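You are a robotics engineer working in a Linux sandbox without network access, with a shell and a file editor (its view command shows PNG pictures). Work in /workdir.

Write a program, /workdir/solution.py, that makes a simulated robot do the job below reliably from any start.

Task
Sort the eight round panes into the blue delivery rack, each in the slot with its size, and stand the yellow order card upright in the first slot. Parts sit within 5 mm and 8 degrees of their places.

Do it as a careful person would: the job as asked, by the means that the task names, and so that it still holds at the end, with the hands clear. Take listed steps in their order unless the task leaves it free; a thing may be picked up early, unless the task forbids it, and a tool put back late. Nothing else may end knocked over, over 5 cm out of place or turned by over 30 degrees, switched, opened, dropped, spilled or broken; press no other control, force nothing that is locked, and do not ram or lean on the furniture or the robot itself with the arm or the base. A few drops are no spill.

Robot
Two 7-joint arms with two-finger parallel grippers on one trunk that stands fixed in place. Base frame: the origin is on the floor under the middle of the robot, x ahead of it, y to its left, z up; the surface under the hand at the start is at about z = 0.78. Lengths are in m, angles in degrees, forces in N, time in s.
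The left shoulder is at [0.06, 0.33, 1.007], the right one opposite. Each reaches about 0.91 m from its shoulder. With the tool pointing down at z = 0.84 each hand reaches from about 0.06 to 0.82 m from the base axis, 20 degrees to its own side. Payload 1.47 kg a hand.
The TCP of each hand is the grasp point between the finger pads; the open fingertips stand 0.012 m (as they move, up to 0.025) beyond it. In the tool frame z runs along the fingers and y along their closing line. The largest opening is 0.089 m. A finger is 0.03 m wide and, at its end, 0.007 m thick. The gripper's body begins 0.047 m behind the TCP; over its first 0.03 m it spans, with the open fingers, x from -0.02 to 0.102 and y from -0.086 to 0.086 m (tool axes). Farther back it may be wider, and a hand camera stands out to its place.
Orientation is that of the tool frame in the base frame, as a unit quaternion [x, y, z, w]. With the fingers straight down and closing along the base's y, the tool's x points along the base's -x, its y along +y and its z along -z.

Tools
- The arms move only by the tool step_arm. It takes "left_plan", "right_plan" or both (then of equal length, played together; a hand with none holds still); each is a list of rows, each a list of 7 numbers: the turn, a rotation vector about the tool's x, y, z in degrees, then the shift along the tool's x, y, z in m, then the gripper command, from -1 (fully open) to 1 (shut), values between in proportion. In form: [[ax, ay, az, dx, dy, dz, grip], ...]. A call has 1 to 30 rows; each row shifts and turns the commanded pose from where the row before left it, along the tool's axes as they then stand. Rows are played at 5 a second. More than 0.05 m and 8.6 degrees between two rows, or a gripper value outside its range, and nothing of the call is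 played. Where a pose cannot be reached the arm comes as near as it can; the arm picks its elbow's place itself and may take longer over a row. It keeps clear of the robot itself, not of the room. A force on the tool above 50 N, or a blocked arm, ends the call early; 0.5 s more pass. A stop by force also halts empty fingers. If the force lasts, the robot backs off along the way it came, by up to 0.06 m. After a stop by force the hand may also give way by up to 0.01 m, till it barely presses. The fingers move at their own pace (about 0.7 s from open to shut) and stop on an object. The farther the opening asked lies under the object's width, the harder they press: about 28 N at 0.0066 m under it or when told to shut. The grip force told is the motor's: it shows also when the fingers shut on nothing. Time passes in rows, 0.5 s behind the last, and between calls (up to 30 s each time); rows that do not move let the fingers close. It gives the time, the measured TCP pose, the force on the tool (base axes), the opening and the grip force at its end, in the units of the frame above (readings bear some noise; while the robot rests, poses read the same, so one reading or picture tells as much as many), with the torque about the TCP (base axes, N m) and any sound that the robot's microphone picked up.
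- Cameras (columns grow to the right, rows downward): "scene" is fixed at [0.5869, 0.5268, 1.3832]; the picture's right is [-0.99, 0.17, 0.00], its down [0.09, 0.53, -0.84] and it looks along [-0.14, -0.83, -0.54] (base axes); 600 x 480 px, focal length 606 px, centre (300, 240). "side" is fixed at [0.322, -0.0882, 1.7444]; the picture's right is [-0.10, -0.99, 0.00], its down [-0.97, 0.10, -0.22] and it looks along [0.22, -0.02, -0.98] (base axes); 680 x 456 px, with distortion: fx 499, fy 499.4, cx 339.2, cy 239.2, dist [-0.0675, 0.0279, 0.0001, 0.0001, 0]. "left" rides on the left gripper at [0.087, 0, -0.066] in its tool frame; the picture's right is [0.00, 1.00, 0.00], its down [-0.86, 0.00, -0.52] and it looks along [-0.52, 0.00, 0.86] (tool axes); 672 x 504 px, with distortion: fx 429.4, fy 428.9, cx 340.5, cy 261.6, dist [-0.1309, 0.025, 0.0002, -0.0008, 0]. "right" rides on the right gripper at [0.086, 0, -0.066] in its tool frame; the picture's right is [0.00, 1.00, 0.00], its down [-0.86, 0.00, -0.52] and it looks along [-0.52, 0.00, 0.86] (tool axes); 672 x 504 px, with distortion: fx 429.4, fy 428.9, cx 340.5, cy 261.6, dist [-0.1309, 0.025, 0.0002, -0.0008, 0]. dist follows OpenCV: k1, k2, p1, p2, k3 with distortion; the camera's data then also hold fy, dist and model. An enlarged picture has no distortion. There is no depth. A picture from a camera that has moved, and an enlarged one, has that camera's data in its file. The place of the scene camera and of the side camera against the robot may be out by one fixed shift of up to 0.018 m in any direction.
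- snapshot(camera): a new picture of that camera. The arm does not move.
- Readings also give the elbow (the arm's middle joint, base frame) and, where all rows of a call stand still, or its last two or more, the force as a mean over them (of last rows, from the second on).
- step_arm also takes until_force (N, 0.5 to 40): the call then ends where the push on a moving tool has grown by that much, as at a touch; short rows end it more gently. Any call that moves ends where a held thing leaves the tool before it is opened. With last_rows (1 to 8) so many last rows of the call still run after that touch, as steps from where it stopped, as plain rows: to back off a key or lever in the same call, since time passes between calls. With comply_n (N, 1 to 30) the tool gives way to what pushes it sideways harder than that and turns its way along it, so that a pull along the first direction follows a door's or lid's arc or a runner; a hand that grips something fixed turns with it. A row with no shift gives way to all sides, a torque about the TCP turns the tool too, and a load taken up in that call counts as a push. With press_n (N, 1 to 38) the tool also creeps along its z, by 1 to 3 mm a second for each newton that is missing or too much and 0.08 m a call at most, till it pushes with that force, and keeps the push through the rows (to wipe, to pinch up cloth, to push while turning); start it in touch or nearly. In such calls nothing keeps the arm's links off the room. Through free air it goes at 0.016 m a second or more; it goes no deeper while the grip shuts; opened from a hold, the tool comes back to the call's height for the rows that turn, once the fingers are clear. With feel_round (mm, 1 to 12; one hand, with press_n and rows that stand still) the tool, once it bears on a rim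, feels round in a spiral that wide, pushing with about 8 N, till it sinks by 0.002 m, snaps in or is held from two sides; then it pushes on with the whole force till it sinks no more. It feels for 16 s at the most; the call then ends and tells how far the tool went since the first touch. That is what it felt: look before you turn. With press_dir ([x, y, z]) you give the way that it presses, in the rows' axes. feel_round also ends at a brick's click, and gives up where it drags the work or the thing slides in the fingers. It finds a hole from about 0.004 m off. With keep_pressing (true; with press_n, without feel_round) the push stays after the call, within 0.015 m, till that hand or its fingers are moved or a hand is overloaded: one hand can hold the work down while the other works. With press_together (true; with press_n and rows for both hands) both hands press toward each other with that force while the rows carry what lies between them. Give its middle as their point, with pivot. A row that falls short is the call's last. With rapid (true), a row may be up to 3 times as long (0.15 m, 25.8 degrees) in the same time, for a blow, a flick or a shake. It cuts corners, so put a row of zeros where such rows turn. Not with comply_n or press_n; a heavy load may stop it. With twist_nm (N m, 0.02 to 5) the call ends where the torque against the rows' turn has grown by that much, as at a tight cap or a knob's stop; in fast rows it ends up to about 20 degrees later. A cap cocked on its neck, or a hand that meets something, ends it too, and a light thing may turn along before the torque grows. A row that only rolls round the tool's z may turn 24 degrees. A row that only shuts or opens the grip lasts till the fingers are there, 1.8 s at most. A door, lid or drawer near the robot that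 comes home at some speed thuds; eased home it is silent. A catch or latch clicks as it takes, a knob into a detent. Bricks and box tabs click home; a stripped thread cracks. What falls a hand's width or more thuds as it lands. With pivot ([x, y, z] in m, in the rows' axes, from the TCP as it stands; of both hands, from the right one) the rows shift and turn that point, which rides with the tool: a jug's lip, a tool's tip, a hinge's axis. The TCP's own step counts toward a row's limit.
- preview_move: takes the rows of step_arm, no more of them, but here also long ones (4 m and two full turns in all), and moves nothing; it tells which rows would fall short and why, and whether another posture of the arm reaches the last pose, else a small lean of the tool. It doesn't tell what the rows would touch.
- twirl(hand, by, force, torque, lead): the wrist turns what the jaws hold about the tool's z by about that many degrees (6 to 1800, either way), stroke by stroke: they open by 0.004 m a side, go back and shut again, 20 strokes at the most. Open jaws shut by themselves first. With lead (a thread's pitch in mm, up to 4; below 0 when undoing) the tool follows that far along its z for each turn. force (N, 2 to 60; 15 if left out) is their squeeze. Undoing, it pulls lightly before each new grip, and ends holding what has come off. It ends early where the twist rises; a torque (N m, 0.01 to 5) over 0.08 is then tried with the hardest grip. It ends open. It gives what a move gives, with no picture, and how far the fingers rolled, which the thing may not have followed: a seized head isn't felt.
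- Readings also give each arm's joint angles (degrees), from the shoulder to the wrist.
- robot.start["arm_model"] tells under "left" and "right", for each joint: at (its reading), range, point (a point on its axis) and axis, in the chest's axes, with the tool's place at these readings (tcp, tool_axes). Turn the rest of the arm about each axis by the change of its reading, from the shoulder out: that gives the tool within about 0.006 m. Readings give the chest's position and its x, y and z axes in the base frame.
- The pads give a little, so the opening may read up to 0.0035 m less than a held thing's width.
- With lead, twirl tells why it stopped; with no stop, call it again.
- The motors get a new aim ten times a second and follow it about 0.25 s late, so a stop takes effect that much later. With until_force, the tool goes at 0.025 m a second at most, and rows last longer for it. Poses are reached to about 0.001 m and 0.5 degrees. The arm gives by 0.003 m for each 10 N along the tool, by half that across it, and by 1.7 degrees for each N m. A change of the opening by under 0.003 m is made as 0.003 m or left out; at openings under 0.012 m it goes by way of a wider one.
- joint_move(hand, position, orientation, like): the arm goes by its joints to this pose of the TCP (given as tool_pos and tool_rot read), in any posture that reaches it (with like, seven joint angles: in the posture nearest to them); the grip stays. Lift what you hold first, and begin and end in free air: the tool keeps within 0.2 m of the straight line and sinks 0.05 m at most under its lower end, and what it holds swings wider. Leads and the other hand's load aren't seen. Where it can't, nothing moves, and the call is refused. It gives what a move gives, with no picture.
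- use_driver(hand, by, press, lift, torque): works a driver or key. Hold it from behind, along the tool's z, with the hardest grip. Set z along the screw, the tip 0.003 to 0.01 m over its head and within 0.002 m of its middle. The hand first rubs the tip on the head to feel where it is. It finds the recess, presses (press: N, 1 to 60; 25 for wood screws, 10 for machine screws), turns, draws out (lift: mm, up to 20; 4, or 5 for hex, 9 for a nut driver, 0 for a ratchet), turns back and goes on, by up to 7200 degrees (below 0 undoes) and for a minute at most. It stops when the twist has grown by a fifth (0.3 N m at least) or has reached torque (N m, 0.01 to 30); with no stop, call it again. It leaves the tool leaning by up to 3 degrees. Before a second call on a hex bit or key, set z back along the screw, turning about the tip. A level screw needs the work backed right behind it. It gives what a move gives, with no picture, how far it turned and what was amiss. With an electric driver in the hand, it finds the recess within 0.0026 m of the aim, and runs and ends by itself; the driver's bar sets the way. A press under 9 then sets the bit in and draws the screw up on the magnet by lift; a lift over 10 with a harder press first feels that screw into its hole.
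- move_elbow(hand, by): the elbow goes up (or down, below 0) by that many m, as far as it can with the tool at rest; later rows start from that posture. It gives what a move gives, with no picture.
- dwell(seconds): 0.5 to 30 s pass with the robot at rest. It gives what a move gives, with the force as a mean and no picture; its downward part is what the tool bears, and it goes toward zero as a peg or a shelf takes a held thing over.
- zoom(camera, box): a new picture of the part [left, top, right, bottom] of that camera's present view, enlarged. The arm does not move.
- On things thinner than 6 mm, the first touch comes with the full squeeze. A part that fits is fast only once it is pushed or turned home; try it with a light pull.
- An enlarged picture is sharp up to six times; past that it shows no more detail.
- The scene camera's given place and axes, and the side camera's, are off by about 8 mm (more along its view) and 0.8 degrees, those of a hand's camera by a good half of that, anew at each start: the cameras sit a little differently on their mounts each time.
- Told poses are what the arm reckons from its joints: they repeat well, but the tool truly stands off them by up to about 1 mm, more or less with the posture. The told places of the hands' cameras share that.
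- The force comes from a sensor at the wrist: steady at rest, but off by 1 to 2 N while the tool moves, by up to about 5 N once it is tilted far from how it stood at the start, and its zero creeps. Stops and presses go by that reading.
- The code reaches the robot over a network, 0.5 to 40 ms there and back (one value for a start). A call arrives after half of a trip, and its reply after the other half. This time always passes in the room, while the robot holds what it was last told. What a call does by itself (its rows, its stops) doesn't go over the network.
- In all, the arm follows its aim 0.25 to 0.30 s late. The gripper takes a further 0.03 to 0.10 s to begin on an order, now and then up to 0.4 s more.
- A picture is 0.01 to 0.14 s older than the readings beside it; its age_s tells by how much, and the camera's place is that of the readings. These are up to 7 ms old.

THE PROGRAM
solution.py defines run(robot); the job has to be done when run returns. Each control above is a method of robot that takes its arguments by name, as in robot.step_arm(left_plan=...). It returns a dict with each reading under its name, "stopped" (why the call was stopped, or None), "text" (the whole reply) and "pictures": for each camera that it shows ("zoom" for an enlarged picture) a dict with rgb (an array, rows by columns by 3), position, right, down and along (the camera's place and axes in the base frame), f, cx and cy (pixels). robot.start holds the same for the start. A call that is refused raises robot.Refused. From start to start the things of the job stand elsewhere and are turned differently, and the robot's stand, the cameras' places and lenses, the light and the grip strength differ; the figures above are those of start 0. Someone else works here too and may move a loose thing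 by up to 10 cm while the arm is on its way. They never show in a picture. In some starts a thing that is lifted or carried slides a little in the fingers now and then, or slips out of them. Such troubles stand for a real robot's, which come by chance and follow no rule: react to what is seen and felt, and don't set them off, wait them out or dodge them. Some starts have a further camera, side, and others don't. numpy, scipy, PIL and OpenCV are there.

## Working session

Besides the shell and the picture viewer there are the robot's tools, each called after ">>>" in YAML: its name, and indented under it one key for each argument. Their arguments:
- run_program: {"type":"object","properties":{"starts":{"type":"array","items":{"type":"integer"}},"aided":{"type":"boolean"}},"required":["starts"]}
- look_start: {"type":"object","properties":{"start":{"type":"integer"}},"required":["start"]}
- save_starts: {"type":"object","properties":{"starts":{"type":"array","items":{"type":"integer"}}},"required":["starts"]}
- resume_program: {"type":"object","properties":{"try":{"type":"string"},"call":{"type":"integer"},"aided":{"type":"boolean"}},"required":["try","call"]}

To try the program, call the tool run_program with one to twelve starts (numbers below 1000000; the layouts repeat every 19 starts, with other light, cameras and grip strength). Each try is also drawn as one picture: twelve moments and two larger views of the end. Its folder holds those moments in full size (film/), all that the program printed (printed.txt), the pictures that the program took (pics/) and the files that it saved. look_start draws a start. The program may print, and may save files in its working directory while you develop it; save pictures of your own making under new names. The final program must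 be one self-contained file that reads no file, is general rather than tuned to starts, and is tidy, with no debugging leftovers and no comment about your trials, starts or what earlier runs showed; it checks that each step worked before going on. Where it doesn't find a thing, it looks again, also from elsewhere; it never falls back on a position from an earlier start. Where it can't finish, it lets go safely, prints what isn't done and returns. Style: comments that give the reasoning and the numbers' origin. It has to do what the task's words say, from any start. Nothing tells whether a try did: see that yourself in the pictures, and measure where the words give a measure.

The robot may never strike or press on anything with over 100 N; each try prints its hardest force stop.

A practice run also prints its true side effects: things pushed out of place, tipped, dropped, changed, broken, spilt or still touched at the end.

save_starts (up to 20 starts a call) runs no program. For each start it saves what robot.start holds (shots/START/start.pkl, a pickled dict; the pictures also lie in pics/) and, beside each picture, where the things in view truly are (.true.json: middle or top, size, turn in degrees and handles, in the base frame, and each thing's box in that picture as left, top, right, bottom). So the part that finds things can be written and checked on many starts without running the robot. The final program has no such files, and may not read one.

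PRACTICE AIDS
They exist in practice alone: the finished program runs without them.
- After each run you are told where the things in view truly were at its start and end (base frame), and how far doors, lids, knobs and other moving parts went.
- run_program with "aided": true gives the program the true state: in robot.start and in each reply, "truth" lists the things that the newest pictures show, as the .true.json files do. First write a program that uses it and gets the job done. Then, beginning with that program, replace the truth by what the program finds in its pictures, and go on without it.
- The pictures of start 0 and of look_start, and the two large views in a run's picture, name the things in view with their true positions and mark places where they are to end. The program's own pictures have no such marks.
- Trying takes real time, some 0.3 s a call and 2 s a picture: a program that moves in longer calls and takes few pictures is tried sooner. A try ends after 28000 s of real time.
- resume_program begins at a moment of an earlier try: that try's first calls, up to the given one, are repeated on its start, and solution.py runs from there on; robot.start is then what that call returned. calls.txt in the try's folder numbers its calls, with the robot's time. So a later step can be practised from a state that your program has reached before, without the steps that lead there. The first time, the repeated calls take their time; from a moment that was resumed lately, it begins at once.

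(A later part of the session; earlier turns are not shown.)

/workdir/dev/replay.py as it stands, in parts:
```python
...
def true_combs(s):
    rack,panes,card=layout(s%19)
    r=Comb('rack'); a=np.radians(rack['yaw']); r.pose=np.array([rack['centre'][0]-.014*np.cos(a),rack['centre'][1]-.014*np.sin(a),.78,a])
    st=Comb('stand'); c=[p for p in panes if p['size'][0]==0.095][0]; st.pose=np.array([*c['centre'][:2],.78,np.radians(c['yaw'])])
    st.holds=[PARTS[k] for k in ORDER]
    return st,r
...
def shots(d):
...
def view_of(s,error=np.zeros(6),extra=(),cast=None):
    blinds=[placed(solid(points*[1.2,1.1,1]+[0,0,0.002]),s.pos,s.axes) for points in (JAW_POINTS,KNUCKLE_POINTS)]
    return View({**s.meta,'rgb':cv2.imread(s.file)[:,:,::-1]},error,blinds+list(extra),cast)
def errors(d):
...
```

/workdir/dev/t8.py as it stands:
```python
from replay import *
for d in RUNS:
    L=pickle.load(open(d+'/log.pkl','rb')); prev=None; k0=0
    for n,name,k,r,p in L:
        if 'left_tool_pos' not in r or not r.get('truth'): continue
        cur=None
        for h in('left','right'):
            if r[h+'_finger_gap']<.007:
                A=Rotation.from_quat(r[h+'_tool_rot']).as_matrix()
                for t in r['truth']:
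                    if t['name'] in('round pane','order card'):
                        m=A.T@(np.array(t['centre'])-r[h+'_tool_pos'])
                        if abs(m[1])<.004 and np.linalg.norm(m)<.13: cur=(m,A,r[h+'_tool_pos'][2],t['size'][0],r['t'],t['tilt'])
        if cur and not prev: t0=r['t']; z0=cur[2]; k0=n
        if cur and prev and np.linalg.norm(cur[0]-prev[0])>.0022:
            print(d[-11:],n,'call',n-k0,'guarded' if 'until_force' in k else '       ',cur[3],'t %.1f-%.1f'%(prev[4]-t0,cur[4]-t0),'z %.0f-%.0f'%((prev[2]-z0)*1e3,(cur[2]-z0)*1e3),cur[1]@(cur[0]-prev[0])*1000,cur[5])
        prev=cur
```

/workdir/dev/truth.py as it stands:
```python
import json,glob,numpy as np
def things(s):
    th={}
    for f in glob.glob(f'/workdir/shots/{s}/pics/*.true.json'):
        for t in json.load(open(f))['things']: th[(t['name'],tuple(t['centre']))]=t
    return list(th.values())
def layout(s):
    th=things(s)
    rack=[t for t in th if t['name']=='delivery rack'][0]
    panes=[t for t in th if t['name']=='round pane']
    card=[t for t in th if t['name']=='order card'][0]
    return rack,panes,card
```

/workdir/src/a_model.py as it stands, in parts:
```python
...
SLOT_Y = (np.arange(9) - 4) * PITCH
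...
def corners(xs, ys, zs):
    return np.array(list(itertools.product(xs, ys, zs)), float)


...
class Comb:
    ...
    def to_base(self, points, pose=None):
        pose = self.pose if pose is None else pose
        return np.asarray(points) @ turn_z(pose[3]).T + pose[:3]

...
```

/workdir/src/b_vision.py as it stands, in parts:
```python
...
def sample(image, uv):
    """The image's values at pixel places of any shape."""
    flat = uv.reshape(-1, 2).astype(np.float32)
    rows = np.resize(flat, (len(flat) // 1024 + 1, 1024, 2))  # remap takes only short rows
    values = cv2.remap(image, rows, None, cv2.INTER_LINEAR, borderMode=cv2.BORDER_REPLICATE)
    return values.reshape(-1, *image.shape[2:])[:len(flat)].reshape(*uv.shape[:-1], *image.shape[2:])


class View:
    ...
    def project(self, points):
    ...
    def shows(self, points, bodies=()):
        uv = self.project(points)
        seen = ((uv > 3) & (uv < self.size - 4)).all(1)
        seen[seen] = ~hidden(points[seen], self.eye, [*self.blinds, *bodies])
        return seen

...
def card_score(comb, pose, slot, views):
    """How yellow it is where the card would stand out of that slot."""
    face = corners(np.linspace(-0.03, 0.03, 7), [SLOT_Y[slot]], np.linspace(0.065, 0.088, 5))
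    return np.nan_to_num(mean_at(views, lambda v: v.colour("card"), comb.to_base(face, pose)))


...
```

>>> run_program:
  starts: [0,5,9,14,16,2]
  aided: true

```text
start 0: the program ran to its end; ended at 735 s after 406 calls; force stops 0; side effects: none; picture: runs/010_start0/film.png
truly, at the start (base frame, m): delivery rack middle [0.576, -0.243, 0.809], turned 150.0 degrees; round pane middle [0.47, 0.064, 0.854], turned -100.0 degrees; round pane middle [0.5, 0.059, 0.837], turned -100.0 degrees; round pane middle [0.531, 0.053, 0.866], turned -100.0 degrees; round pane middle [0.561, 0.048, 0.849], turned -100.0 degrees; round pane middle [0.592, 0.043, 0.878], turned -100.0 degrees; round pane middle [0.622, 0.038, 0.843], turned -100.0 degrees; round pane middle [0.653, 0.033, 0.872], turned -100.0 degrees; round pane middle [0.684, 0.027, 0.86], turned -100.0 degrees; order card middle [0.439, 0.069, 0.842], turned -100.0 degrees; pane stand middle [0.561, 0.048, 0.809], turned -100.0 degrees
truly, at the end (base frame, m): delivery rack middle [0.576, -0.243, 0.809], turned 150.0 degrees; round pane middle [0.589, -0.25, 0.854], turned 150.0 degrees; round pane middle [0.635, -0.169, 0.837], turned 150.0 degrees; round pane middle [0.558, -0.304, 0.866], turned 150.0 degrees; round pane middle [0.604, -0.223, 0.849], turned 150.0 degrees; round pane middle [0.527, -0.358, 0.878], turned 150.0 degrees; round pane middle [0.62, -0.197, 0.843], turned 150.0 degrees; round pane middle [0.542, -0.331, 0.872], turned 150.0 degrees; round pane middle [0.573, -0.277, 0.86], turned 150.0 degrees; order card middle [0.649, -0.143, 0.842], turned 150.0 degrees
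SURVEY 30 [-1.52 -0.71  0.41] [ 0.24 -0.1   0.2 ] [ 0.05  0.38  0.02  0.38 -0.05 -0.04  0.32  0.01] 041638275 --------- own 0.44 other 0.13
NUDGE (7, 1) stand (0.0, 0.031, 0)
   check 51 stand 0.25 [-1.41 31.12  0.32]
Looking again: the stand does not show where it stood.
The stand has been moved.
SURVEY 76 [-1.49  0.07  0.35] [ 0.35 -0.15 -0.02] [ 0.08  0.36  0.21  0.35 -0.06 -0.03  0.32  0.25] 04163-275 --------8 own 0.44 other 0.15
NUDGE (6, 1) rack (0.0, -0.031, 0)
   check 110 rack 0.42 [  1.04 -31.88   0.17]
   check 112 rack 0.45 [  0.92 -31.8    0.15]
   check 118 stand 0.36 [-0.87 -0.07  0.44]
   check 129 rack 0.4 [  0.09 -31.25   0.16]
   check 131 rack 0.38 [ -1.14 -29.81   0.07]
NUDGE (4, 1) stand (-0.03, 0.01, 6)
   check 138 stand 0.09 [-30.63   9.43   6.42]
Looking again: the stand does not show where it stood.
The stand has been moved.
The rack has been moved.
SURVEY 164 [-1.14  0.16  0.32] [ 0.34 -0.11  0.19] [ 0.08  0.2   0.22  0.35 -0.08  0.29  0.27  0.04] 041-3-2-- ----56-78 own 0.68 other 0.23
The 125 mm pane slid 13 mm in the fingers: taking a new grip.
   insert 175 the 125 mm pane calls 2 height 13.6
   check 187 rack 0.44 [-0.8  -1.65  0.11]
   check 193 rack 0.45 [ 0.47 -1.55  0.32]
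   check 237 stand 0.22 [ 0.13 -0.28  0.34]
NUDGE (2, 1) rack (0.01, 0.0, 0)
   check 257 stand 0.27 [ 0.13 -0.28  0.34]
Looking again: the stand does not show where it stood.
The rack has been moved.
SURVEY 283 [-0.88  0.17  0.29] [-0.36 -0.12  0.32] [ 0.1   0.22  0.2   0.36 -0.11  0.3   0.26  0.1 ] 0-1---2-- ---345678 own 0.89 other 0.26
   check 287 stand 0.27 [-1.17 -0.57  0.46]
NUDGE (0, 1) rack (-0.02, 0.05, -8)
   check 343 rack -0.1 [-20.71  49.4   -7.86]
Looking again: the rack does not show where it stood.
The rack has been moved.
SURVEY 369 [-1.14 -0.05  0.39] [-0.6  -0.37  0.37] [ 0.06 -0.1   0.18  0.37 -0.09  0.29  0.25  0.06] --------- -12345678 own 0.87 other 0.23
   insert 376 the order card calls 2 height 15.1
SURVEY 405 [-1.32 -0.03  0.32] [-0.52 -0.39  0.4 ] [ 0.07  0.38  0.2   0.38 -0.05  0.3   0.26  0.07] --------- 012345678 own 0.74 other 0.26
The eight panes and the order card stand in their slots.
WALL {'step_arm': 422, 'joint_move': 216, 'snapshot': 135} 856 cpu 74

start 5: the program ran to its end; ended at 634 s after 373 calls; force stops 0; side effects: none; picture: runs/010_start5/film.png
truly, at the start (base frame, m): delivery rack middle [0.467, -0.241, 0.809], turned -7.0 degrees; round pane middle [0.373, 0.077, 0.854], turned -104.0 degrees; round pane middle [0.403, 0.07, 0.837], turned -104.0 degrees; round pane middle [0.433, 0.062, 0.866], turned -104.0 degrees; round pane middle [0.463, 0.055, 0.849], turned -104.0 degrees; round pane middle [0.493, 0.048, 0.878], turned -104.0 degrees; round pane middle [0.523, 0.041, 0.843], turned -104.0 degrees; round pane middle [0.553, 0.033, 0.872], turned -104.0 degrees; round pane middle [0.584, 0.026, 0.86], turned -104.0 degrees; order card middle [0.342, 0.084, 0.842], turned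 -104.0 degrees; pane stand middle [0.463, 0.055, 0.809], turned -104.0 degrees
truly, at the end (base frame, m): delivery rack middle [0.467, -0.241, 0.809], turned -7.0 degrees; round pane middle [0.453, -0.24, 0.855], turned -7.0 degrees; round pane middle [0.442, -0.332, 0.837], turned -7.0 degrees; round pane middle [0.461, -0.178, 0.866], turned -7.0 degrees; round pane middle [0.449, -0.27, 0.849], turned -7.0 degrees; round pane middle [0.468, -0.116, 0.877], turned -7.0 degrees; round pane middle [0.523, 0.041, 0.843], turned -104.0 degrees; round pane middle [0.553, 0.033, 0.872], turned -104.0 degrees; round pane middle [0.464, -0.146, 0.86], turned -7.0 degrees; order card middle [0.438, -0.362, 0.842], turned -7.0 degrees
SURVEY 28 [-0.2   0.03  0.35] [-0.2  -0.58  0.26] [ 0.09  0.5   0.1   0.33 -0.03  0.11  0.51  0.19] 041638275 --------- own 0.80 other 0.15
NUDGE (7, 1) stand (0.0, 0.031, 0)
   check 50 stand 0.32 [-0.5  31.04  0.39]
   check 52 stand 0.57 [-0.87 30.97  0.4 ]
NUDGE (6, 1) rack (0.0, -0.031, 0)
   check 70 stand 0.37 [ 0.08 31.32  0.44]
   check 72 stand 0.14 [ 0.08 31.32  0.44]
Looking again: the stand does not show where it stood.
The stand has been moved.
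The rack has been moved.
SURVEY 98 [-0.23 -0.07  0.39] [-0.17 -0.56  0.19] [0.17 0.13 0.07 0.34 0.11 0.14 0.5  0.21] 04163-27- -------58 own 0.88 other 0.18
No safe way was found for the 115 mm pane.
NUDGE (4, 1) stand (-0.03, 0.01, 6)
   check 121 stand 0.1 [-29.59  10.01   6.37]
Looking again: the stand does not show where it stood.
The stand has been moved.
SURVEY 147 [-0.17 -0.08  0.39] [-0.13 -0.57  0.19] [0.15 0.47 0.02 0.3  0.07 0.12 0.47 0.14] 041-3-27- ------658 own 0.85 other 0.19
NUDGE (2, 1) rack (0.01, 0.0, 0)
No safe way was found for the 85 mm pane.
The 75 mm pane slid 28 mm in the fingers: taking a new grip.
   insert 201 the 75 mm pane calls 2 height 21.9
   check 211 rack 0.25 [10.   -0.55  0.16]
Looking again: the rack does not show where it stood.
The rack has been moved.
SURVEY 237 [-0.06 -0.14  0.39] [ 0.01 -0.54  0.18] [0.18 0.14 0.04 0.3  0.04 0.05 0.52 0.09] 0-----27- ---34-658 own 0.87 other 0.14
NUDGE (0, 1) rack (-0.02, 0.05, -8)
   check 261 rack -0.08 [-20.21  49.83  -7.86]
Looking again: the rack does not show where it stood.
The rack has been moved.
SURVEY 287 [-0.27 -0.09  0.42] [-0.07 -0.41  0.22] [ 0.18 -0.08  0.05  0.28  0.06  0.04  0.54  0.06] ------27- -1-34-658 own 0.86 other 0.32
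   insert 293 the order card calls 2 height 9.6
SURVEY 322 [ 0.06 -0.12  0.37] [ 0.21 -0.51  0.23] [0.19 0.54 0.1  0.21 0.27 0.12 0.24 0.06] ------27- -1-34-658 own 0.82 other 0.28
SURVEY 347 [0.15 0.04 0.43] [ 0.02 -0.63  0.21] [ 0.24  0.37 -0.04  0.23  0.18  0.32  0.32  0.07] ------27- -1-34-658 own 0.58 other 0.18
SURVEY 372 [-0.27 -0.23  0.35] [-0.57 -0.46  0.15] [ 0.16  0.42  0.09  0.21  0.3  -0.17  0.41  0.08] ------27- -1-34-658 own 0.85 other 0.29
Not done: the order card is in no slot.
Not done: the 85 mm pane stands in slot 7 of the stand.
Not done: the 115 mm pane stands in slot 8 of the rack.
Not done: the 135 mm pane stands in slot 8 of the stand.
WALL {'step_arm': 315, 'joint_move': 268, 'snapshot': 140} 848 cpu 88

start 9: the program ran to its end; ended at 561 s after 317 calls; force stops 0; side effects: none; picture: runs/010_start9/film.png
truly, at the start (base frame, m): delivery rack middle [0.547, -0.123, 0.809], turned -97.0 degrees; round pane middle [0.496, 0.119, 0.854], turned -73.0 degrees; round pane middle [0.526, 0.128, 0.837], turned -73.0 degrees; round pane middle [0.556, 0.137, 0.866], turned -73.0 degrees; round pane middle [0.585, 0.146, 0.849], turned -73.0 degrees; round pane middle [0.615, 0.155, 0.878], turned -73.0 degrees; round pane middle [0.644, 0.165, 0.843], turned -73.0 degrees; round pane middle [0.674, 0.174, 0.872], turned -73.0 degrees; round pane middle [0.704, 0.183, 0.86], turned -73.0 degrees; order card middle [0.467, 0.109, 0.842], turned -73.0 degrees; pane stand middle [0.585, 0.146, 0.809], turned -73.0 degrees
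truly, at the end (base frame, m): delivery rack middle [0.547, -0.123, 0.809], turned -97.0 degrees; round pane middle [0.548, -0.109, 0.854], turned -97.0 degrees; round pane middle [0.457, -0.098, 0.837], turned -97.0 degrees; round pane middle [0.61, -0.117, 0.866], turned -97.0 degrees; round pane middle [0.518, -0.105, 0.849], turned -97.0 degrees; round pane middle [0.672, -0.124, 0.878], turned -97.0 degrees; round pane middle [0.645, 0.165, 0.843], turned -73.0 degrees; round pane middle [0.674, 0.174, 0.872], turned -73.0 degrees; round pane middle [0.641, -0.121, 0.86], turned -97.0 degrees; order card middle [0.426, -0.094, 0.842], turned -98.0 degrees
SURVEY 29 [-1.25  0.89  0.25] [-0.95  0.04 -0.04] [0.   0.58 0.09 0.41 0.13 0.28 0.57 0.21] 041638275 --------- own 0.46 other 0.14
NUDGE (7, 1) stand (0.0, 0.031, 0)
   check 52 stand 0.36 [-1.22 31.98  0.35]
   check 54 stand 0.49 [-1.48 31.39  0.32]
NUDGE (6, 1) rack (0.0, -0.031, 0)
   check 72 stand 0.28 [-1.48 31.39  0.32]
Looking again: the stand does not show where it stood.
The stand has been moved.
The rack has been moved.
SURVEY 97 [-1.25  0.88  0.3 ] [-0.93  0.04 -0.07] [0.05 0.49 0.06 0.38 0.36 0.48 0.56 0.23] 04163-27- -------58 own 0.60 other 0.13
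No safe way was found for the 115 mm pane.
NUDGE (4, 1) stand (-0.03, 0.01, 6)
   check 119 stand 0.15 [-30.73  10.65   6.41]
Looking again: the stand does not show where it stood.
The stand has been moved.
SURVEY 145 [-1.46  0.86  0.35] [-1.    0.09 -0.01] [0.06 0.56 0.04 0.37 0.36 0.49 0.56 0.21] 041-3-27- ------658 own 0.75 other 0.12
NUDGE (2, 1) rack (0.01, 0.0, 0)
No safe way was found for the 85 mm pane.
   check 203 rack 0.23 [ 9.1  -0.73 -0.04]
Looking again: the rack does not show where it stood.
The rack has been moved.
SURVEY 229 [-1.22  1.08  0.33] [-0.94  0.16 -0.03] [0.13 0.25 0.02 0.35 0.34 0.4  0.59 0.16] 0-----27- ---34-658 own 0.86 other 0.15
NUDGE (0, 1) rack (-0.02, 0.05, -8)
   check 245 stand 0.37 [-0.8   1.8   0.25]
   check 254 rack -0.16 [-20.18  50.01  -8.33]
Looking again: the rack does not show where it stood.
The rack has been moved.
SURVEY 280 [-1.61  0.97  0.39] [-0.93  0.01 -0.08] [ 0.11 -0.17  0.01  0.34  0.33  0.4   0.56  0.15] ------27- -1-34-658 own 0.87 other 0.14
SURVEY 316 [-1.46  0.94  0.36] [-0.96  0.02 -0.03] [0.13 0.55 0.09 0.34 0.33 0.47 0.54 0.26] ------27- 01-34-658 own 0.88 other 0.14
Not done: the 85 mm pane stands in slot 7 of the stand.
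Not done: the 115 mm pane stands in slot 8 of the rack.
Not done: the 135 mm pane stands in slot 8 of the stand.
WALL {'step_arm': 308, 'joint_move': 223, 'snapshot': 120} 767 cpu 78

start 14: the program ran to its end; ended at 583 s after 325 calls; force stops 0; side effects: none; picture: runs/010_start14/film.png
truly, at the start (base frame, m): delivery rack middle [0.63, -0.055, 0.809], turned 39.0 degrees; round pane middle [0.527, 0.201, 0.854], turned -81.0 degrees; round pane middle [0.557, 0.206, 0.837], turned -81.0 degrees; round pane middle [0.588, 0.211, 0.866], turned -81.0 degrees; round pane middle [0.619, 0.216, 0.849], turned -81.0 degrees; round pane middle [0.649, 0.221, 0.878], turned -81.0 degrees; round pane middle [0.68, 0.226, 0.843], turned -81.0 degrees; round pane middle [0.71, 0.23, 0.872], turned -81.0 degrees; round pane middle [0.741, 0.235, 0.86], turned -81.0 degrees; order card middle [0.496, 0.197, 0.842], turned -81.0 degrees; pane stand middle [0.619, 0.216, 0.809], turned -81.0 degrees
truly, at the end (base frame, m): delivery rack middle [0.63, -0.055, 0.809], turned 39.0 degrees; round pane middle [0.619, -0.065, 0.854], turned 39.0 degrees; round pane middle [0.678, -0.137, 0.837], turned -141.0 degrees; round pane middle [0.581, -0.016, 0.866], turned 39.0 degrees; round pane middle [0.639, -0.088, 0.849], turned 39.0 degrees; round pane middle [0.541, 0.032, 0.878], turned 39.0 degrees; round pane middle [0.68, 0.226, 0.843], turned -81.0 degrees; round pane middle [0.71, 0.23, 0.872], turned -81.0 degrees; round pane middle [0.561, 0.008, 0.86], turned 39.0 degrees; order card middle [0.697, -0.162, 0.842], turned -141.0 degrees
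SURVEY 29 [ 0.92 -0.52  0.06] [-0.58 -0.58 -0.11] [ 0.03  0.38 -0.04  0.38  0.07  0.09  0.35 -0.06] 041638275 --------- own 0.54 other 0.18
   check 43 rack 0.59 [-0.04 -1.68 -0.16]
NUDGE (7, 1) stand (0.0, 0.031, 0)
   check 51 stand 0.48 [ 1.09 30.77 -0.  ]
   check 53 stand 0.62 [ 1.05 31.19 -0.06]
   check 62 rack 0.64 [-1.75 -1.64 -0.16]
NUDGE (6, 1) rack (0.0, -0.031, 0)
   check 70 stand 0.36 [ 1.72 30.63  0.01]
   check 72 stand 0.32 [ 1.22 30.21 -0.03]
Looking again: the fingers did not close on the 125 mm pane.
The stand has been moved.
The rack has been moved.
SURVEY 102 [ 0.86 -0.52 -0.  ] [-0.66 -0.39 -0.16] [0.04 0.04 0.04 0.37 0.03 0.03 0.32 0.02] 04163-27- -------58 own 0.59 other 0.19
   check 116 rack 0.64 [-0.05 -1.57 -0.1 ]
   check 119 rack 0.57 [-0.76 -1.58 -0.01]
No safe way was found for the 115 mm pane.
NUDGE (4, 1) stand (-0.03, 0.01, 6)
   check 126 stand 0.13 [-28.46   9.7    6.01]
Looking again: the stand does not show where it stood.
The stand has been moved.
SURVEY 152 [ 0.9  -0.37  0.01] [-0.48 -0.71 -0.24] [0.06 0.45 0.04 0.45 0.07 0.07 0.33 0.02] 041-3-27- ------658 own 0.61 other 0.16
   check 167 rack 0.5 [-1.25 -1.7  -0.01]
   check 188 rack 0.64 [-1.5  -1.54 -0.21]
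NUDGE (2, 1) rack (0.01, 0.0, 0)
No safe way was found for the 85 mm pane.
   check 211 rack 0.3 [ 8.17 -1.32 -0.06]
Looking again: the rack does not show where it stood.
The rack has been moved.
SURVEY 237 [ 1.06 -0.3  -0.07] [-0.62 -0.5  -0.16] [0.41 0.16 0.05 0.48 0.05 0.02 0.34 0.06] 0-----27- ---34-658 own 0.66 other 0.20
NUDGE (0, 1) rack (-0.02, 0.05, -8)
   check 262 rack -0.1 [-18.9   49.76  -8.12]
Looking again: the rack does not show where it stood.
The rack has been moved.
SURVEY 288 [ 1.07 -0.29 -0.06] [-0.67 -0.37 -0.16] [ 0.13 -0.09  0.05  0.45  0.04  0.    0.34  0.06] ------27- -1-34-658 own 0.63 other 0.21
SURVEY 324 [ 0.96 -0.37 -0.01] [-0.65 -0.29 -0.16] [0.15 0.49 0.06 0.49 0.22 0.21 0.34 0.07] ------27- 01-34-658 own 0.63 other 0.20
Not done: the 85 mm pane stands in slot 7 of the stand.
Not done: the 115 mm pane stands in slot 8 of the rack.
Not done: the 135 mm pane stands in slot 8 of the stand.
WALL {'step_arm': 329, 'joint_move': 217, 'snapshot': 117} 773 cpu 74

start 16: the program ran to its end; ended at 559 s after 336 calls; force stops 0; side effects: none; picture: runs/010_start16/film.png
truly, at the start (base frame, m): delivery rack middle [0.548, -0.237, 0.809], turned -76.0 degrees; round pane middle [0.471, 0.05, 0.854], turned -71.0 degrees; round pane middle [0.501, 0.06, 0.837], turned -71.0 degrees; round pane middle [0.53, 0.07, 0.866], turned -71.0 degrees; round pane middle [0.559, 0.081, 0.849], turned -71.0 degrees; round pane middle [0.588, 0.091, 0.878], turned -71.0 degrees; round pane middle [0.618, 0.101, 0.843], turned -71.0 degrees; round pane middle [0.647, 0.112, 0.872], turned -71.0 degrees; round pane middle [0.676, 0.122, 0.86], turned -71.0 degrees; order card middle [0.442, 0.04, 0.842], turned -71.0 degrees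; pane stand middle [0.559, 0.081, 0.809], turned -71.0 degrees
truly, at the end (base frame, m): delivery rack middle [0.548, -0.237, 0.809], turned -75.0 degrees; round pane middle [0.544, -0.223, 0.854], turned -75.0 degrees; round pane middle [0.453, -0.246, 0.837], turned -75.0 degrees; round pane middle [0.604, -0.208, 0.866], turned -75.0 degrees; round pane middle [0.514, -0.231, 0.849], turned -75.0 degrees; round pane middle [0.664, -0.192, 0.878], turned -76.0 degrees; round pane middle [0.618, 0.101, 0.843], turned -71.0 degrees; round pane middle [0.647, 0.112, 0.872], turned -71.0 degrees; round pane middle [0.635, -0.2, 0.86], turned -76.0 degrees; order card middle [0.428, -0.087, 0.781], turned -77.0 degrees
SURVEY 28 [-0.81 -0.02  0.37] [-1.03 -0.23  0.59] [ 0.05  0.44 -0.06  0.26 -0.1   0.08  0.44  0.1 ] 041638275 --------- own 0.61 other 0.16
NUDGE (7, 1) stand (0.0, 0.031, 0)
   check 49 stand 0.34 [-1.   31.51  0.38]
   check 51 stand 0.54 [-0.54 31.09  0.39]
NUDGE (6, 1) rack (0.0, -0.031, 0)
   check 69 stand 0.15 [-0.54 31.09  0.39]
Looking again: the stand does not show where it stood.
The stand has been moved.
The rack has been moved.
SURVEY 94 [-0.83  0.1   0.34] [-1.45  0.02 -0.58] [ 0.07  0.23 -0.09  0.23  0.1   0.27  0.43  0.11] 04163-27- -------58 own 0.74 other 0.14
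No safe way was found for the 115 mm pane.
NUDGE (4, 1) stand (-0.03, 0.01, 6)
   check 118 stand 0.1 [-31.26   9.45   6.34]
Looking again: the stand does not show where it stood.
The stand has been moved.
SURVEY 144 [-0.75  0.14  0.33] [-0.79 -0.09  0.44] [ 0.11  0.39 -0.1   0.23  0.1   0.22  0.39  0.07] 041-3-27- ------658 own 0.67 other 0.16
NUDGE (2, 1) rack (0.01, 0.0, 0)
No safe way was found for the 85 mm pane.
   check 202 rack 0.28 [ 8.5  -0.63 -0.63]
Looking again: the rack does not show where it stood.
The rack has been moved.
SURVEY 228 [-0.68  0.04  0.43] [-0.65  0.14 -0.59] [ 0.14  0.25 -0.07  0.24  0.11  0.24  0.41  0.11] 0-----27- ---34-658 own 0.61 other 0.24
NUDGE (0, 1) rack (-0.02, 0.05, -8)
The order card slid 16 mm in the fingers: taking a new grip.
   insert 249 the order card calls 2 height 10.7
  STOP 258 stopped in row 7 (right hand): the held thing left the tool; the commanded pose is now the measured one
  SOUND 258 heard thud
Looking again: the order card slipped out of the fingers.
The rack has been moved.
SURVEY 285 [-0.77  0.09  0.34] [-0.64  0.2  -0.54] [ 0.11 -0.18 -0.09  0.23  0.11  0.23  0.39  0.09] ------27- -1-34-658 own 0.68 other 0.15
SURVEY 310 [-0.12  0.03  0.39] [-2.33 -0.15 -0.39] [ 0.1   0.47 -0.11  0.26  0.19  0.24  0.46 -0.05] ------27- -1-34-658 own 0.79 other 0.18
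SURVEY 335 [-0.91 -0.08  0.41] [-0.93  0.25 -0.38] [ 0.08  0.42 -0.07  0.22 -0.03  0.11  0.42  0.12] ------27- -1-34-658 own 0.58 other 0.30
Not done: the order card is in no slot.
Not done: the 85 mm pane stands in slot 7 of the stand.
Not done: the 115 mm pane stands in slot 8 of the rack.
Not done: the 135 mm pane stands in slot 8 of the stand.
WALL {'step_arm': 261, 'joint_move': 219, 'snapshot': 115} 693 cpu 78

start 2: the program ran to its end; ended at 586 s after 321 calls; force stops 0; side effects: none; picture: runs/010_start2/film.png
truly, at the start (base frame, m): delivery rack middle [0.526, -0.091, 0.809], turned 83.0 degrees; round pane middle [0.409, 0.211, 0.854], turned -91.0 degrees; round pane middle [0.44, 0.21, 0.837], turned -91.0 degrees; round pane middle [0.471, 0.209, 0.866], turned -91.0 degrees; round pane middle [0.502, 0.208, 0.849], turned -91.0 degrees; round pane middle [0.533, 0.208, 0.878], turned -91.0 degrees; round pane middle [0.564, 0.207, 0.843], turned -91.0 degrees; round pane middle [0.595, 0.206, 0.872], turned -91.0 degrees; round pane middle [0.626, 0.205, 0.86], turned -91.0 degrees; order card middle [0.378, 0.211, 0.842], turned -91.0 degrees; pane stand middle [0.502, 0.208, 0.809], turned -91.0 degrees
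truly, at the end (base frame, m): delivery rack middle [0.526, -0.091, 0.809], turned 83.0 degrees; round pane middle [0.524, -0.105, 0.854], turned 83.0 degrees; round pane middle [0.617, -0.116, 0.837], turned 83.0 degrees; round pane middle [0.463, -0.097, 0.866], turned 83.0 degrees; round pane middle [0.555, -0.108, 0.849], turned 84.0 degrees; round pane middle [0.401, -0.09, 0.878], turned 83.0 degrees; round pane middle [0.564, 0.207, 0.843], turned -91.0 degrees; round pane middle [0.595, 0.206, 0.872], turned -91.0 degrees; round pane middle [0.432, -0.094, 0.86], turned 83.0 degrees; order card middle [0.646, -0.119, 0.842], turned -97.0 degrees
SURVEY 28 [-0.15  0.26 -0.48] [0.3  0.2  0.18] [0.28 0.53 0.17 0.52 0.21 0.18 0.46 0.12] 041638275 --------- own 0.77 other 0.16
NUDGE (7, 1) stand (0.0, 0.031, 0)
   check 49 stand 0.31 [ 0.43 31.49 -0.55]
   check 51 stand 0.48 [ 0.18 31.27 -0.37]
NUDGE (6, 1) rack (0.0, -0.031, 0)
   check 68 stand 0.42 [ 0.65 30.93 -0.52]
   check 70 stand 0.27 [ 0.09 30.94 -0.39]
Looking again: the fingers did not close on the 125 mm pane.
The stand has been moved.
The rack has been moved.
SURVEY 100 [-0.05  0.27 -0.44] [0.19 0.16 0.18] [0.34 0.27 0.27 0.48 0.21 0.11 0.4  0.26] 04163-27- -------58 own 0.93 other 0.10
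No safe way was found for the 115 mm pane.
NUDGE (4, 1) stand (-0.03, 0.01, 6)
   check 123 stand 0.08 [-29.96  10.3    5.5 ]
Looking again: the stand does not show where it stood.
The stand has been moved.
SURVEY 149 [-0.2   0.35 -0.49] [0.07 0.11 0.17] [0.3  0.47 0.26 0.47 0.19 0.09 0.39 0.25] 041-3-27- ------658 own 0.90 other 0.12
NUDGE (2, 1) rack (0.01, 0.0, 0)
No safe way was found for the 85 mm pane.
   check 208 rack 0.23 [ 9.79 -0.1   0.29]
Looking again: the rack does not show where it stood.
The rack has been moved.
SURVEY 234 [-0.14  0.22 -0.5 ] [-0.03  0.08  0.18] [0.38 0.23 0.24 0.52 0.16 0.08 0.39 0.25] 0-----27- ---34-658 own 0.77 other 0.16
NUDGE (0, 1) rack (-0.02, 0.05, -8)
   check 259 rack -0.04 [-20.52  50.4   -7.86]
Looking again: the rack does not show where it stood.
The rack has been moved.
SURVEY 285 [-0.1   0.24 -0.49] [0.2  0.26 0.2 ] [ 0.28 -0.07  0.24  0.51  0.18  0.08  0.37  0.24] ------27- -1-34-658 own 0.78 other 0.17
SURVEY 320 [-0.18  0.24 -0.47] [0.2  0.43 0.19] [0.3  0.5  0.27 0.5  0.22 0.12 0.38 0.25] ------27- 01-34-658 own 0.77 other 0.08
Not done: the 85 mm pane stands in slot 7 of the stand.
Not done: the 115 mm pane stands in slot 8 of the rack.
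Not done: the 135 mm pane stands in slot 8 of the stand.
WALL {'step_arm': 331, 'joint_move': 219, 'snapshot': 112} 761 cpu 74
```

```bash
cd /workdir/dev && RUNS='/workdir/runs/0[01][0789]_start*' python t8.py | cut -c1-150; grep -h -A1 "left the tool" ../runs/*/printed.txt | head -40
```

```text
/007_start1 72 call 10 guarded 0.135 t 15.3-18.3 z 55-7 [ 0.66 -0.94 -5.78] 90
/007_start1 178 call 4         0.085 t 6.0-11.2 z 175-176 [ 0.26  0.52 -3.92] 90
/007_start3 49 call 6         0.145 t 9.5-11.7 z 171-54 [-0.95  0.59 -5.36] 90
/007_start3 90 call 6         0.125 t 9.7-11.9 z 172-55 [ 0.58  0.28 -4.9 ] 90
/007_start3 106 call 1 guarded 0.115 t 0.0-2.9 z 0-57 [  1.03  -0.05 -15.73] 90
/007_start3 111 call 6         0.115 t 9.4-11.7 z 174-55 [-1.58 -0.15 -5.38] 90
/007_start6 46 call 4         0.145 t 6.8-10.0 z 171-170 [-0.4  -0.66 -5.73] 90
/007_start6 105 call 1 guarded 0.115 t 0.0-2.5 z 0-49 [  0.07   0.22 -49.26] 89
/007_start7 149 call 4         0.095 t 6.0-11.5 z 175-173 [-0.05  1.11 -5.  ] 90
/007_start7 169 call 1 guarded 0.085 t 0.0-3.1 z 0-59 [  0.1   1.2 -59.2] 90
/007_start8 104 call 1 guarded 0.115 t 0.0-2.9 z 0-57 [-0.74 -1.18 -2.96] 90
/007_start8 106 call 3         0.115 t 4.2-6.0 z 56-173 [ 0.32 -1.08 -3.8 ] 90
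/007_start8 127 call 4         0.105 t 6.0-12.5 z 174-174 [ 0.64 -0.14 -7.1 ] 90
/007_start8 154 call 10 guarded 0.095 t 14.0-17.2 z 58-4 [-0.02 -0.03 -3.63] 90
008_start12 43 call 3         0.145 t 4.5-8.1 z 171-170 [-1.2  -1.44 -3.05] 90
008_start12 117 call 2         0.105 t 2.9-4.7 z 58-174 [-0.64  0.25 -5.59] 90
008_start13 65 call 5         0.135 t 8.6-10.8 z 171-56 [-0.58 -0.15 -2.5 ] 90
008_start13 151 call 1 guarded 0.085 t 0.0-3.0 z 0-60 [ -0.71   0.24 -25.51] 91
008_start13 189 call 3         0.072 t 4.3-8.6 z 162-162 [ -0.59   0.81 -10.21] 0
008_start15 42 call 1 guarded 0.145 t 0.0-2.9 z 0-54 [  0.4  -0.4 -13.4] 90
008_start15 62 call 3         0.135 t 4.7-9.5 z 172-172 [-0.71 -1.27 -5.71] 90
008_start15 81 call 3         0.125 t 4.9-9.7 z 171-172 [ 0.44 -0.02 -5.2 ] 90
008_start15 83 call 5         0.125 t 9.7-11.9 z 172-54 [ 0.1   0.69 -3.6 ] 90
008_start15 174 call 3         0.075 t 4.7-11.5 z 176-174 [ 0.73 -0.5  -3.8 ] 90
008_start15 177 call 6         0.075 t 12.7-15.0 z 175-59 [-0.26  0.26 -5.71] 90
008_start16 64 call 5         0.135 t 7.6-10.0 z 171-55 [-0.23  1.06 -3.6 ] 90
008_start16 158 call 5         0.085 t 8.2-10.4 z 178-60 [-0.   0.  -3.8] 90
/008_start4 60 call 3         0.135 t 4.7-10.6 z 172-173 [ 0.51 -1.26 -6.6 ] 90
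/008_start4 96 call 3         0.115 t 4.7-10.6 z 173-173 [ 0.77 -1.02 -7.09] 90
/008_start4 116 call 5         0.105 t 11.2-13.4 z 174-57 [-0.1  0.3 -2.6] 90
/008_start4 185 call 2         0.072 t 2.5-4.2 z 46-162 [-0.   -0.1  -7.29] 1
/008_start5 41 call 3         0.145 t 4.5-8.0 z 170-171 [ 0.25  0.08 -5.7 ] 90
/008_start5 57 call 1 guarded 0.135 t 0.0-2.8 z 0-55 [ -0.53  -0.69 -13.9 ] 90
/008_start5 130 call 2         0.095 t 2.9-4.7 z 58-175 [ 0.36 -0.05 -3.9 ] 90
/008_start5 149 call 3         0.085 t 4.7-8.3 z 176-177 [-0.44 -0.19 -6.4 ] 90
/008_start6 62 call 3         0.135 t 5.3-8.9 z 171-173 [ 0.63 -0.62 -2.19] 90
/008_start6 80 call 3         0.125 t 4.7-7.7 z 173-173 [-0.28 -0.71 -8.5 ] 90
/008_start7 62 call 3         0.135 t 4.5-8.0 z 171-172 [-0.32  1.14 -2.77] 90
009_start11 63 call 7 guarded 0.135 t 6.6-13.1 z 175-58 [-1.25 -0.44 -6.49] 90
009_start11 205 call 2 guarded 0.075 t 0.0-3.2 z 0-64 [ -0.64   0.05 -15.2 ] 90
009_start11 208 call 5         0.075 t 5.0-7.8 z 179-180 [-0.6   0.54 -4.7 ] 90
009_start11 226 call 2 guarded 0.072 t 0.0-1.9 z 0-35 [ -1.01   0.25 -35.5 ] 0
009_start13 40 call 5         0.145 t 4.7-8.5 z 175-175 [ -1.31  -0.42 -11.5 ] 90
009_start13 78 call 4         0.125 t 2.9-4.7 z 61-176 [-1.01 -0.51 -6.4 ] 90
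009_start13 118 call 5         0.105 t 5.0-8.8 z 179-179 [-1.85 -0.32 -2.6 ] 90
009_start13 228 call 4         0.072 t 2.8-4.5 z 50-166 [ 0.3  1.3 -3.7] 1
009_start14 62 call 5         0.135 t 5.2-9.5 z 176-177 [ 1.69  1.47 -0.69] 90
009_start15 59 call 5         0.135 t 4.9-9.7 z 175-174 [-0.72 -0.15 -6.4 ] 90
009_start15 203 call 2 guarded 0.075 t 0.0-3.2 z 0-66 [ 0.36 -0.75 -6.5 ] 90
009_start18 42 call 5         0.145 t 5.1-11.8 z 175-174 [-1.73  1.37 -3.31] 90
009_start18 45 call 8 guarded 0.145 t 13.5-19.7 z 174-61 [-0.06  0.   -2.21] 90
009_start18 59 call 2 guarded 0.135 t 0.0-2.8 z 0-58 [ -1.11  -0.   -58.48] 90
009_start18 118 call 5         0.125 t 5.7-12.2 z 177-175 [-2.15  1.12 -0.1 ] 90
009_start18 140 call 5         0.115 t 5.1-9.3 z 180-177 [-2.04  0.37 -0.76] 90
009_start18 252 call 5         0.075 t 5.0-11.7 z 181-179 [-1.83  1.55  0.11] 90
/009_start3 121 call 4         0.105 t 3.3-5.1 z 63-178 [ 0.08  0.55 -3.61] 90
/009_start3 193 call 7 guarded 0.085 t 8.9-15.4 z 179-63 [-1.29  1.18 -4.4 ] 90
/009_start3 215 call 7 guarded 0.075 t 9.0-14.5 z 182-63 [ 0.24 -0.14 -4.1 ] 90
/009_start6 43 call 5         0.145 t 5.4-8.6 z 174-175 [-0.39 -1.95 -7.6 ] 90
/009_start6 62 call 5         0.135 t 4.8-8.4 z 177-176 [ 0.36 -0.32 -3.71] 90
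/009_start6 193 call 7 guarded 0.085 t 8.1-13.6 z 180-65 [ 0.07  0.11 -5.8 ] 90
/009_start7 61 call 5         0.135 t 5.0-8.5 z 177-176 [ 0.21  0.4  -2.74] 90
/009_start7 86 call 10 guarded 0.125 t 17.0-20.2 z 61-5 [-0.4 -0.  -5. ] 90
/009_start7 99 call 2 guarded 0.115 t 0.0-3.5 z 0-62 [  0.24   0.86 -62.2 ] 90
/009_start7 212 call 7 guarded 0.095 t 10.5-15.9 z 180-61 [ 0.76  0.54 -3.1 ] 90
/009_start7 253 call 5         0.075 t 5.0-10.5 z 180-180 [ 0.38  1.31 -4.2 ] 90
/009_start7 271 call 2 guarded 0.072 t 0.0-2.6 z 0-50 [ -0.   -0.2 -10.9] 0
/010_start0 89 call 5         0.135 t 4.8-8.7 z 176-175 [-0.89  1.   -6.94] 90
/010_start0 108 call 5         0.125 t 5.0-11.6 z 177-176 [ 0.28 -0.43 -7.99] 90
/010_start0 174 call 2 guarded 0.125 t 0.0-3.2 z 0-60 [  0.47   0.12 -13.91] 90
/010_start0 202 call 4         0.115 t 3.2-5.0 z 61-177 [ 0.   -0.55 -5.7 ] 90
/010_start0 223 call 5         0.105 t 4.9-11.5 z 178-179 [ 0.1 -0.8 -6.3] 90
/010_start0 342 call 6         0.072 t 10.9-12.7 z 166-166 [-0.26 -0.21 -4.7 ] 0
/010_start0 354 call 18         0.072 t 25.5-27.7 z 261-260 [ 1.22 -0.31 -5.11] 10
/010_start0 371 call 35         0.072 t 59.2-65.8 z 330-222 [-0.57 -0.38 -4.8 ] 0
010_start14 42 call 5         0.145 t 5.4-9.7 z 176-176 [ 1.8   1.42 -0.2 ] 90
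010_start14 218 call 13         0.075 t 18.3-21.3 z 257-260 [ 1.9   0.28 -1.14] 90
010_start16 61 call 7 guarded 0.115 t 8.0-13.6 z 176-60 [-0.44  2.26 -5.51] 90
010_start16 180 call 5         0.095 t 5.3-8.5 z 179-178 [-0.58 -0.56 -4.59] 90
010_start16 215 call 19         0.075 t 23.2-28.4 z 261-331 [ 0.7  -0.83 -3.19] 90
010_start16 248 call 2 guarded 0.072 t 0.0-2.5 z 0-50 [ -0.03  -0.24 -11.  ] 0
/010_start5 111 call 5         0.125 t 5.0-8.5 z 176-176 [ 0.97  0.18 -6.2 ] 90
/010_start5 161 call 5         0.105 t 5.0-8.5 z 178-179 [ 0.44 -0.07 -4.4 ] 90
/010_start5 200 call 2 guarded 0.075 t 0.0-3.4 z 0-65 [  0.17   1.36 -21.7 ] 89
/010_start5 272 call 17         0.072 t 22.2-24.6 z 261-261 [ 0.64 -0.64 -3.28] 9
/010_start5 274 call 19         0.072 t 24.6-29.8 z 261-327 [-1.48 -1.14 -5.87] 1
  STOP 105 stopped in row 11 (left hand): the held thing left the tool; the commanded pose is now the measured one
TROUBLE stop in lifting stopped in row 11 (left hand): the held thing left the tool; the commanded pose is now the measured one
~~~~~~^^^^^^
--
<run_path>.Trouble: stop in lifting stopped in row 11 (left hand): the held thing left the tool; the commanded pose is now the measured one

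--
  STOP 169 stopped in row 12 (right hand): the held thing left the tool; the commanded pose is now the measured one
TROUBLE stop in lifting stopped in row 12 (right hand): the held thing left the tool; the commanded pose is now the measured one
~~~~~^^^^^^
--
<run_path>.Trouble: stop in lifting stopped in row 12 (right hand): the held thing left the tool; the commanded pose is now the measured one

--
  STOP 226 stopped in row 8 (left hand): the held thing left the tool; the commanded pose is now the measured one
Looking again: the order card slipped out of the fingers.
--
  STOP 59 stopped in row 13 (right hand): the held thing left the tool; the commanded pose is now the measured one
Looking again: the 135 mm pane slipped out of the fingers.
--
  STOP 99 stopped in row 13 (left hand): the held thing left the tool; the commanded pose is now the measured one
Looking again: the 115 mm pane slipped out of the fingers.
--
  STOP 258 stopped in row 7 (right hand): the held thing left the tool; the commanded pose is now the measured one
  SOUND 258 heard thud
```

View /workdir/runs/010_start16/film.png

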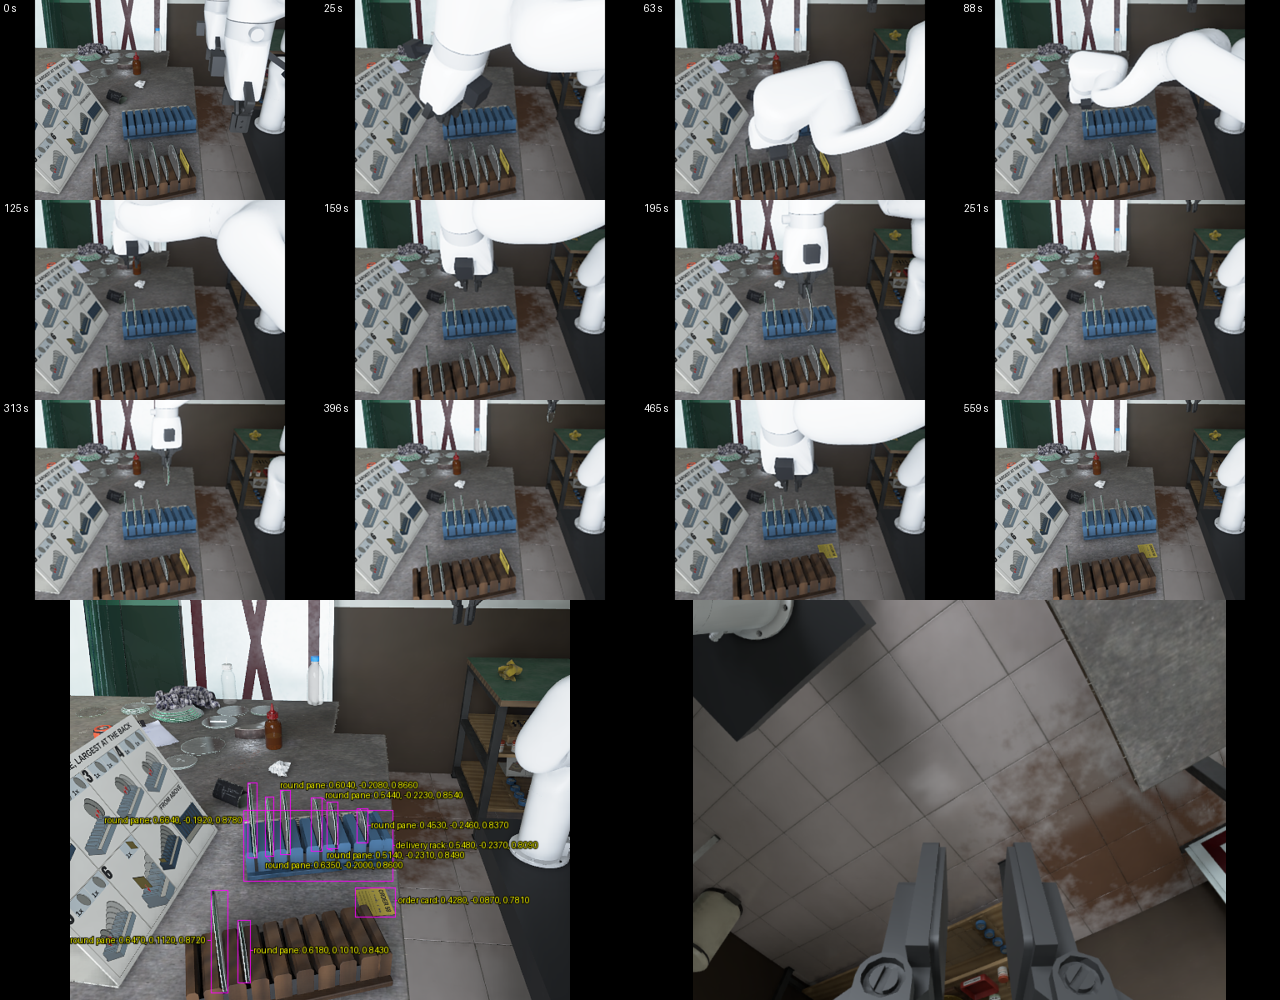

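```bash
cd /workdir/dev && cat > t31.py <<'E'
from replay import *
d,a,b,h=sys.argv[1],int(sys.argv[2]),int(sys.argv[3]),sys.argv[4]
L=pickle.load(open(d+'/log.pkl','rb'))
np.set_printoptions(precision=1)
for n,name,k,r,p in L:
    if a<=n<=b and h+'_tool_pos' in r:
        A=Rotation.from_quat(r[h+'_tool_rot']).as_matrix(); m=None
        for t in r.get('truth') or []:
            if t['name'] in('round pane','order card'):
                mm=A.T@(np.array(t['centre'])-r[h+'_tool_pos'])
                if abs(mm[1])<.006 and np.linalg.norm(mm)<.13: m=(mm*1000,t['tilt'])
        print(n,name,len(k.get(h+'_plan',[])),k.get('until_force',''),'t %.1f'%r['t'],np.array(r[h+'_tool_pos'])*1000,'gap %.1f'%(r[h+'_finger_gap']*1000),r[h+'_grasp_force'],m,np.array(r[h+'_ft_force']),(r['stopped'] or '')[:50])
E
python t31.py ../runs/010_start16 240 259 right
```

```text
240 step_arm 3  t 419.3 [ 441.8   39.7 1034.9] gap 18.9 0.0 None [ 0.2  0.  -0.1] 
242 step_arm 24 6.0 t 424.7 [441.8  39.6 919.5] gap 18.9 0.2 (array([-0.4, -0.4, 77.5]), 0) [0.2 0.1 0.1] 
244 step_arm 2  t 425.7 [441.7  40.7 918.7] gap 18.9 0.1 (array([ 0.8, -0.1, 76.7]), 0) [0.3 0.1 0. ] 
245 step_arm 10 4 t 428.4 [441.6  40.5 869.1] gap 18.9 0.0 (array([ 0.6, -0.2, 27.1]), 0) [0.1 0.1 0. ] 
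246 step_arm 1  t 429.6 [441.5  40.4 869. ] gap 1.6 23.6 (array([ 0.5, -0.4, 27. ]), 0) [ 0.2  0.2 -0.1] 
248 step_arm 10 8 t 432.1 [442.5  40.6 919. ] gap 1.6 24.2 (array([ 0.7, -0.3, 38. ]), 0) [ 0.2 -0.2 -0.2] 
250 step_arm 12 4 t 434.7 [442.2  40.9 879.7] gap 1.6 24.0 (array([ 1.1, -0.5, 37.7]), 0) [0.  0.  0.6] stopped in row 10 (right hand): the force on the t
251 step_arm 1  t 435.7 [442.2  40.9 879.7] gap 18.9 0.1 (array([ 1.1, -0.5, 37.7]), 0) [0.2 0.  0.1] 
252 step_arm 3 4 t 436.8 [442.3  40.5 868.4] gap 18.9 0.1 (array([ 0.7, -0.5, 26.4]), 0) [0.2 0.  0.1] 
253 step_arm 1  t 438.0 [442.1  40.5 868.4] gap 1.6 23.6 (array([ 0.7, -0.7, 26.4]), 0) [ 0.1 -0.1  0.1] 
255 step_arm 11 8 t 440.7 [442.2  40.5 920.1] gap 1.6 24.0 (array([ 0.7, -0.6, 26.1]), 0) [ 0.2  0.  -0.2] 
257 step_arm 6  t 442.5 [ 441.1   40.2 1034.7] gap 1.6 23.6 (array([ 0.5, -0.8, 26.7]), 0) [ 0.3  0.1 -0.2] 
258 step_arm 11  t 444.4 [ 457.1 -125.5 1035.1] gap 0.0 23.1 None [ 0.   0.4 -0.1] stopped in row 7 (right hand): the held thing left
259 step_arm 1  t 445.6 [ 457.3 -125.9 1035.1] gap 18.9 0.0 None [ 0.1  0.1 -0.1] 
```

```bash
cd /workdir/dev && cat > t32.py <<'E'
from replay import *
d='/workdir/runs/010_start5'; S=shots(d)[-36:]; e=errors(d); st,r=true_combs(5); ims=[]
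face=r.to_base(corners(np.linspace(-0.03, 0.03, 7), [SLOT_Y[0]], np.linspace(0.065, 0.088, 5)))
for s in S:
    v=view_of(s,e[s.hand]); n=v.shows(face).sum()
    if n:
        uv=v.project(face)[v.shows(face)]
        print(s.n,s.hand,n,round(card_score(r,r.pose,0,[v]),2),[round(float(np.median(sample(a,uv))),2) for a in (v.light,v.warm,v.green)],np.median(sample(v.rgb,uv),axis=0))
        im=cv2.imread(s.file)
        for p in uv[::2]: cv2.circle(im,tuple(p.round().astype(int)),0,(0,0,255),-1)
        c=uv.mean(0).astype(int); im=np.pad(im,((100,100),(100,100),(0,0))); ims.append(cv2.resize(im[c[1]+25:c[1]+175,c[0]+25:c[0]+175],None,fx=2,fy=2))
ims=(ims+[0*ims[0]]*15)[:15]
cv2.imwrite('/workdir/v/a.png',np.vstack([np.hstack(ims[k*5:k*5+5]) for k in range(3)]))
E
python t32.py
```

```text
303 right 3 0.0 [0.55, 0.16, 0.12] [234. 234. 182.]
309 right 35 0.04 [0.66, 0.05, 0.07] [211. 213. 183.]
312 left 14 0.1 [0.55, 0.06, 0.1] [248.  243.5 193.5]
337 right 20 0.1 [0.73, 0.11, 0.1] [218.5 220.5 177. ]
343 right 35 0.08 [0.62, 0.09, 0.09] [239. 240. 198.]
347 right 5 0.04 [0.67, 0.04, 0.07] [214. 215. 176.]
359 right 35 0.05 [0.55, 0.06, 0.06] [225. 227. 196.]
362 left 35 0.02 [0.52, 0.07, 0.07] [242. 237. 196.]
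```

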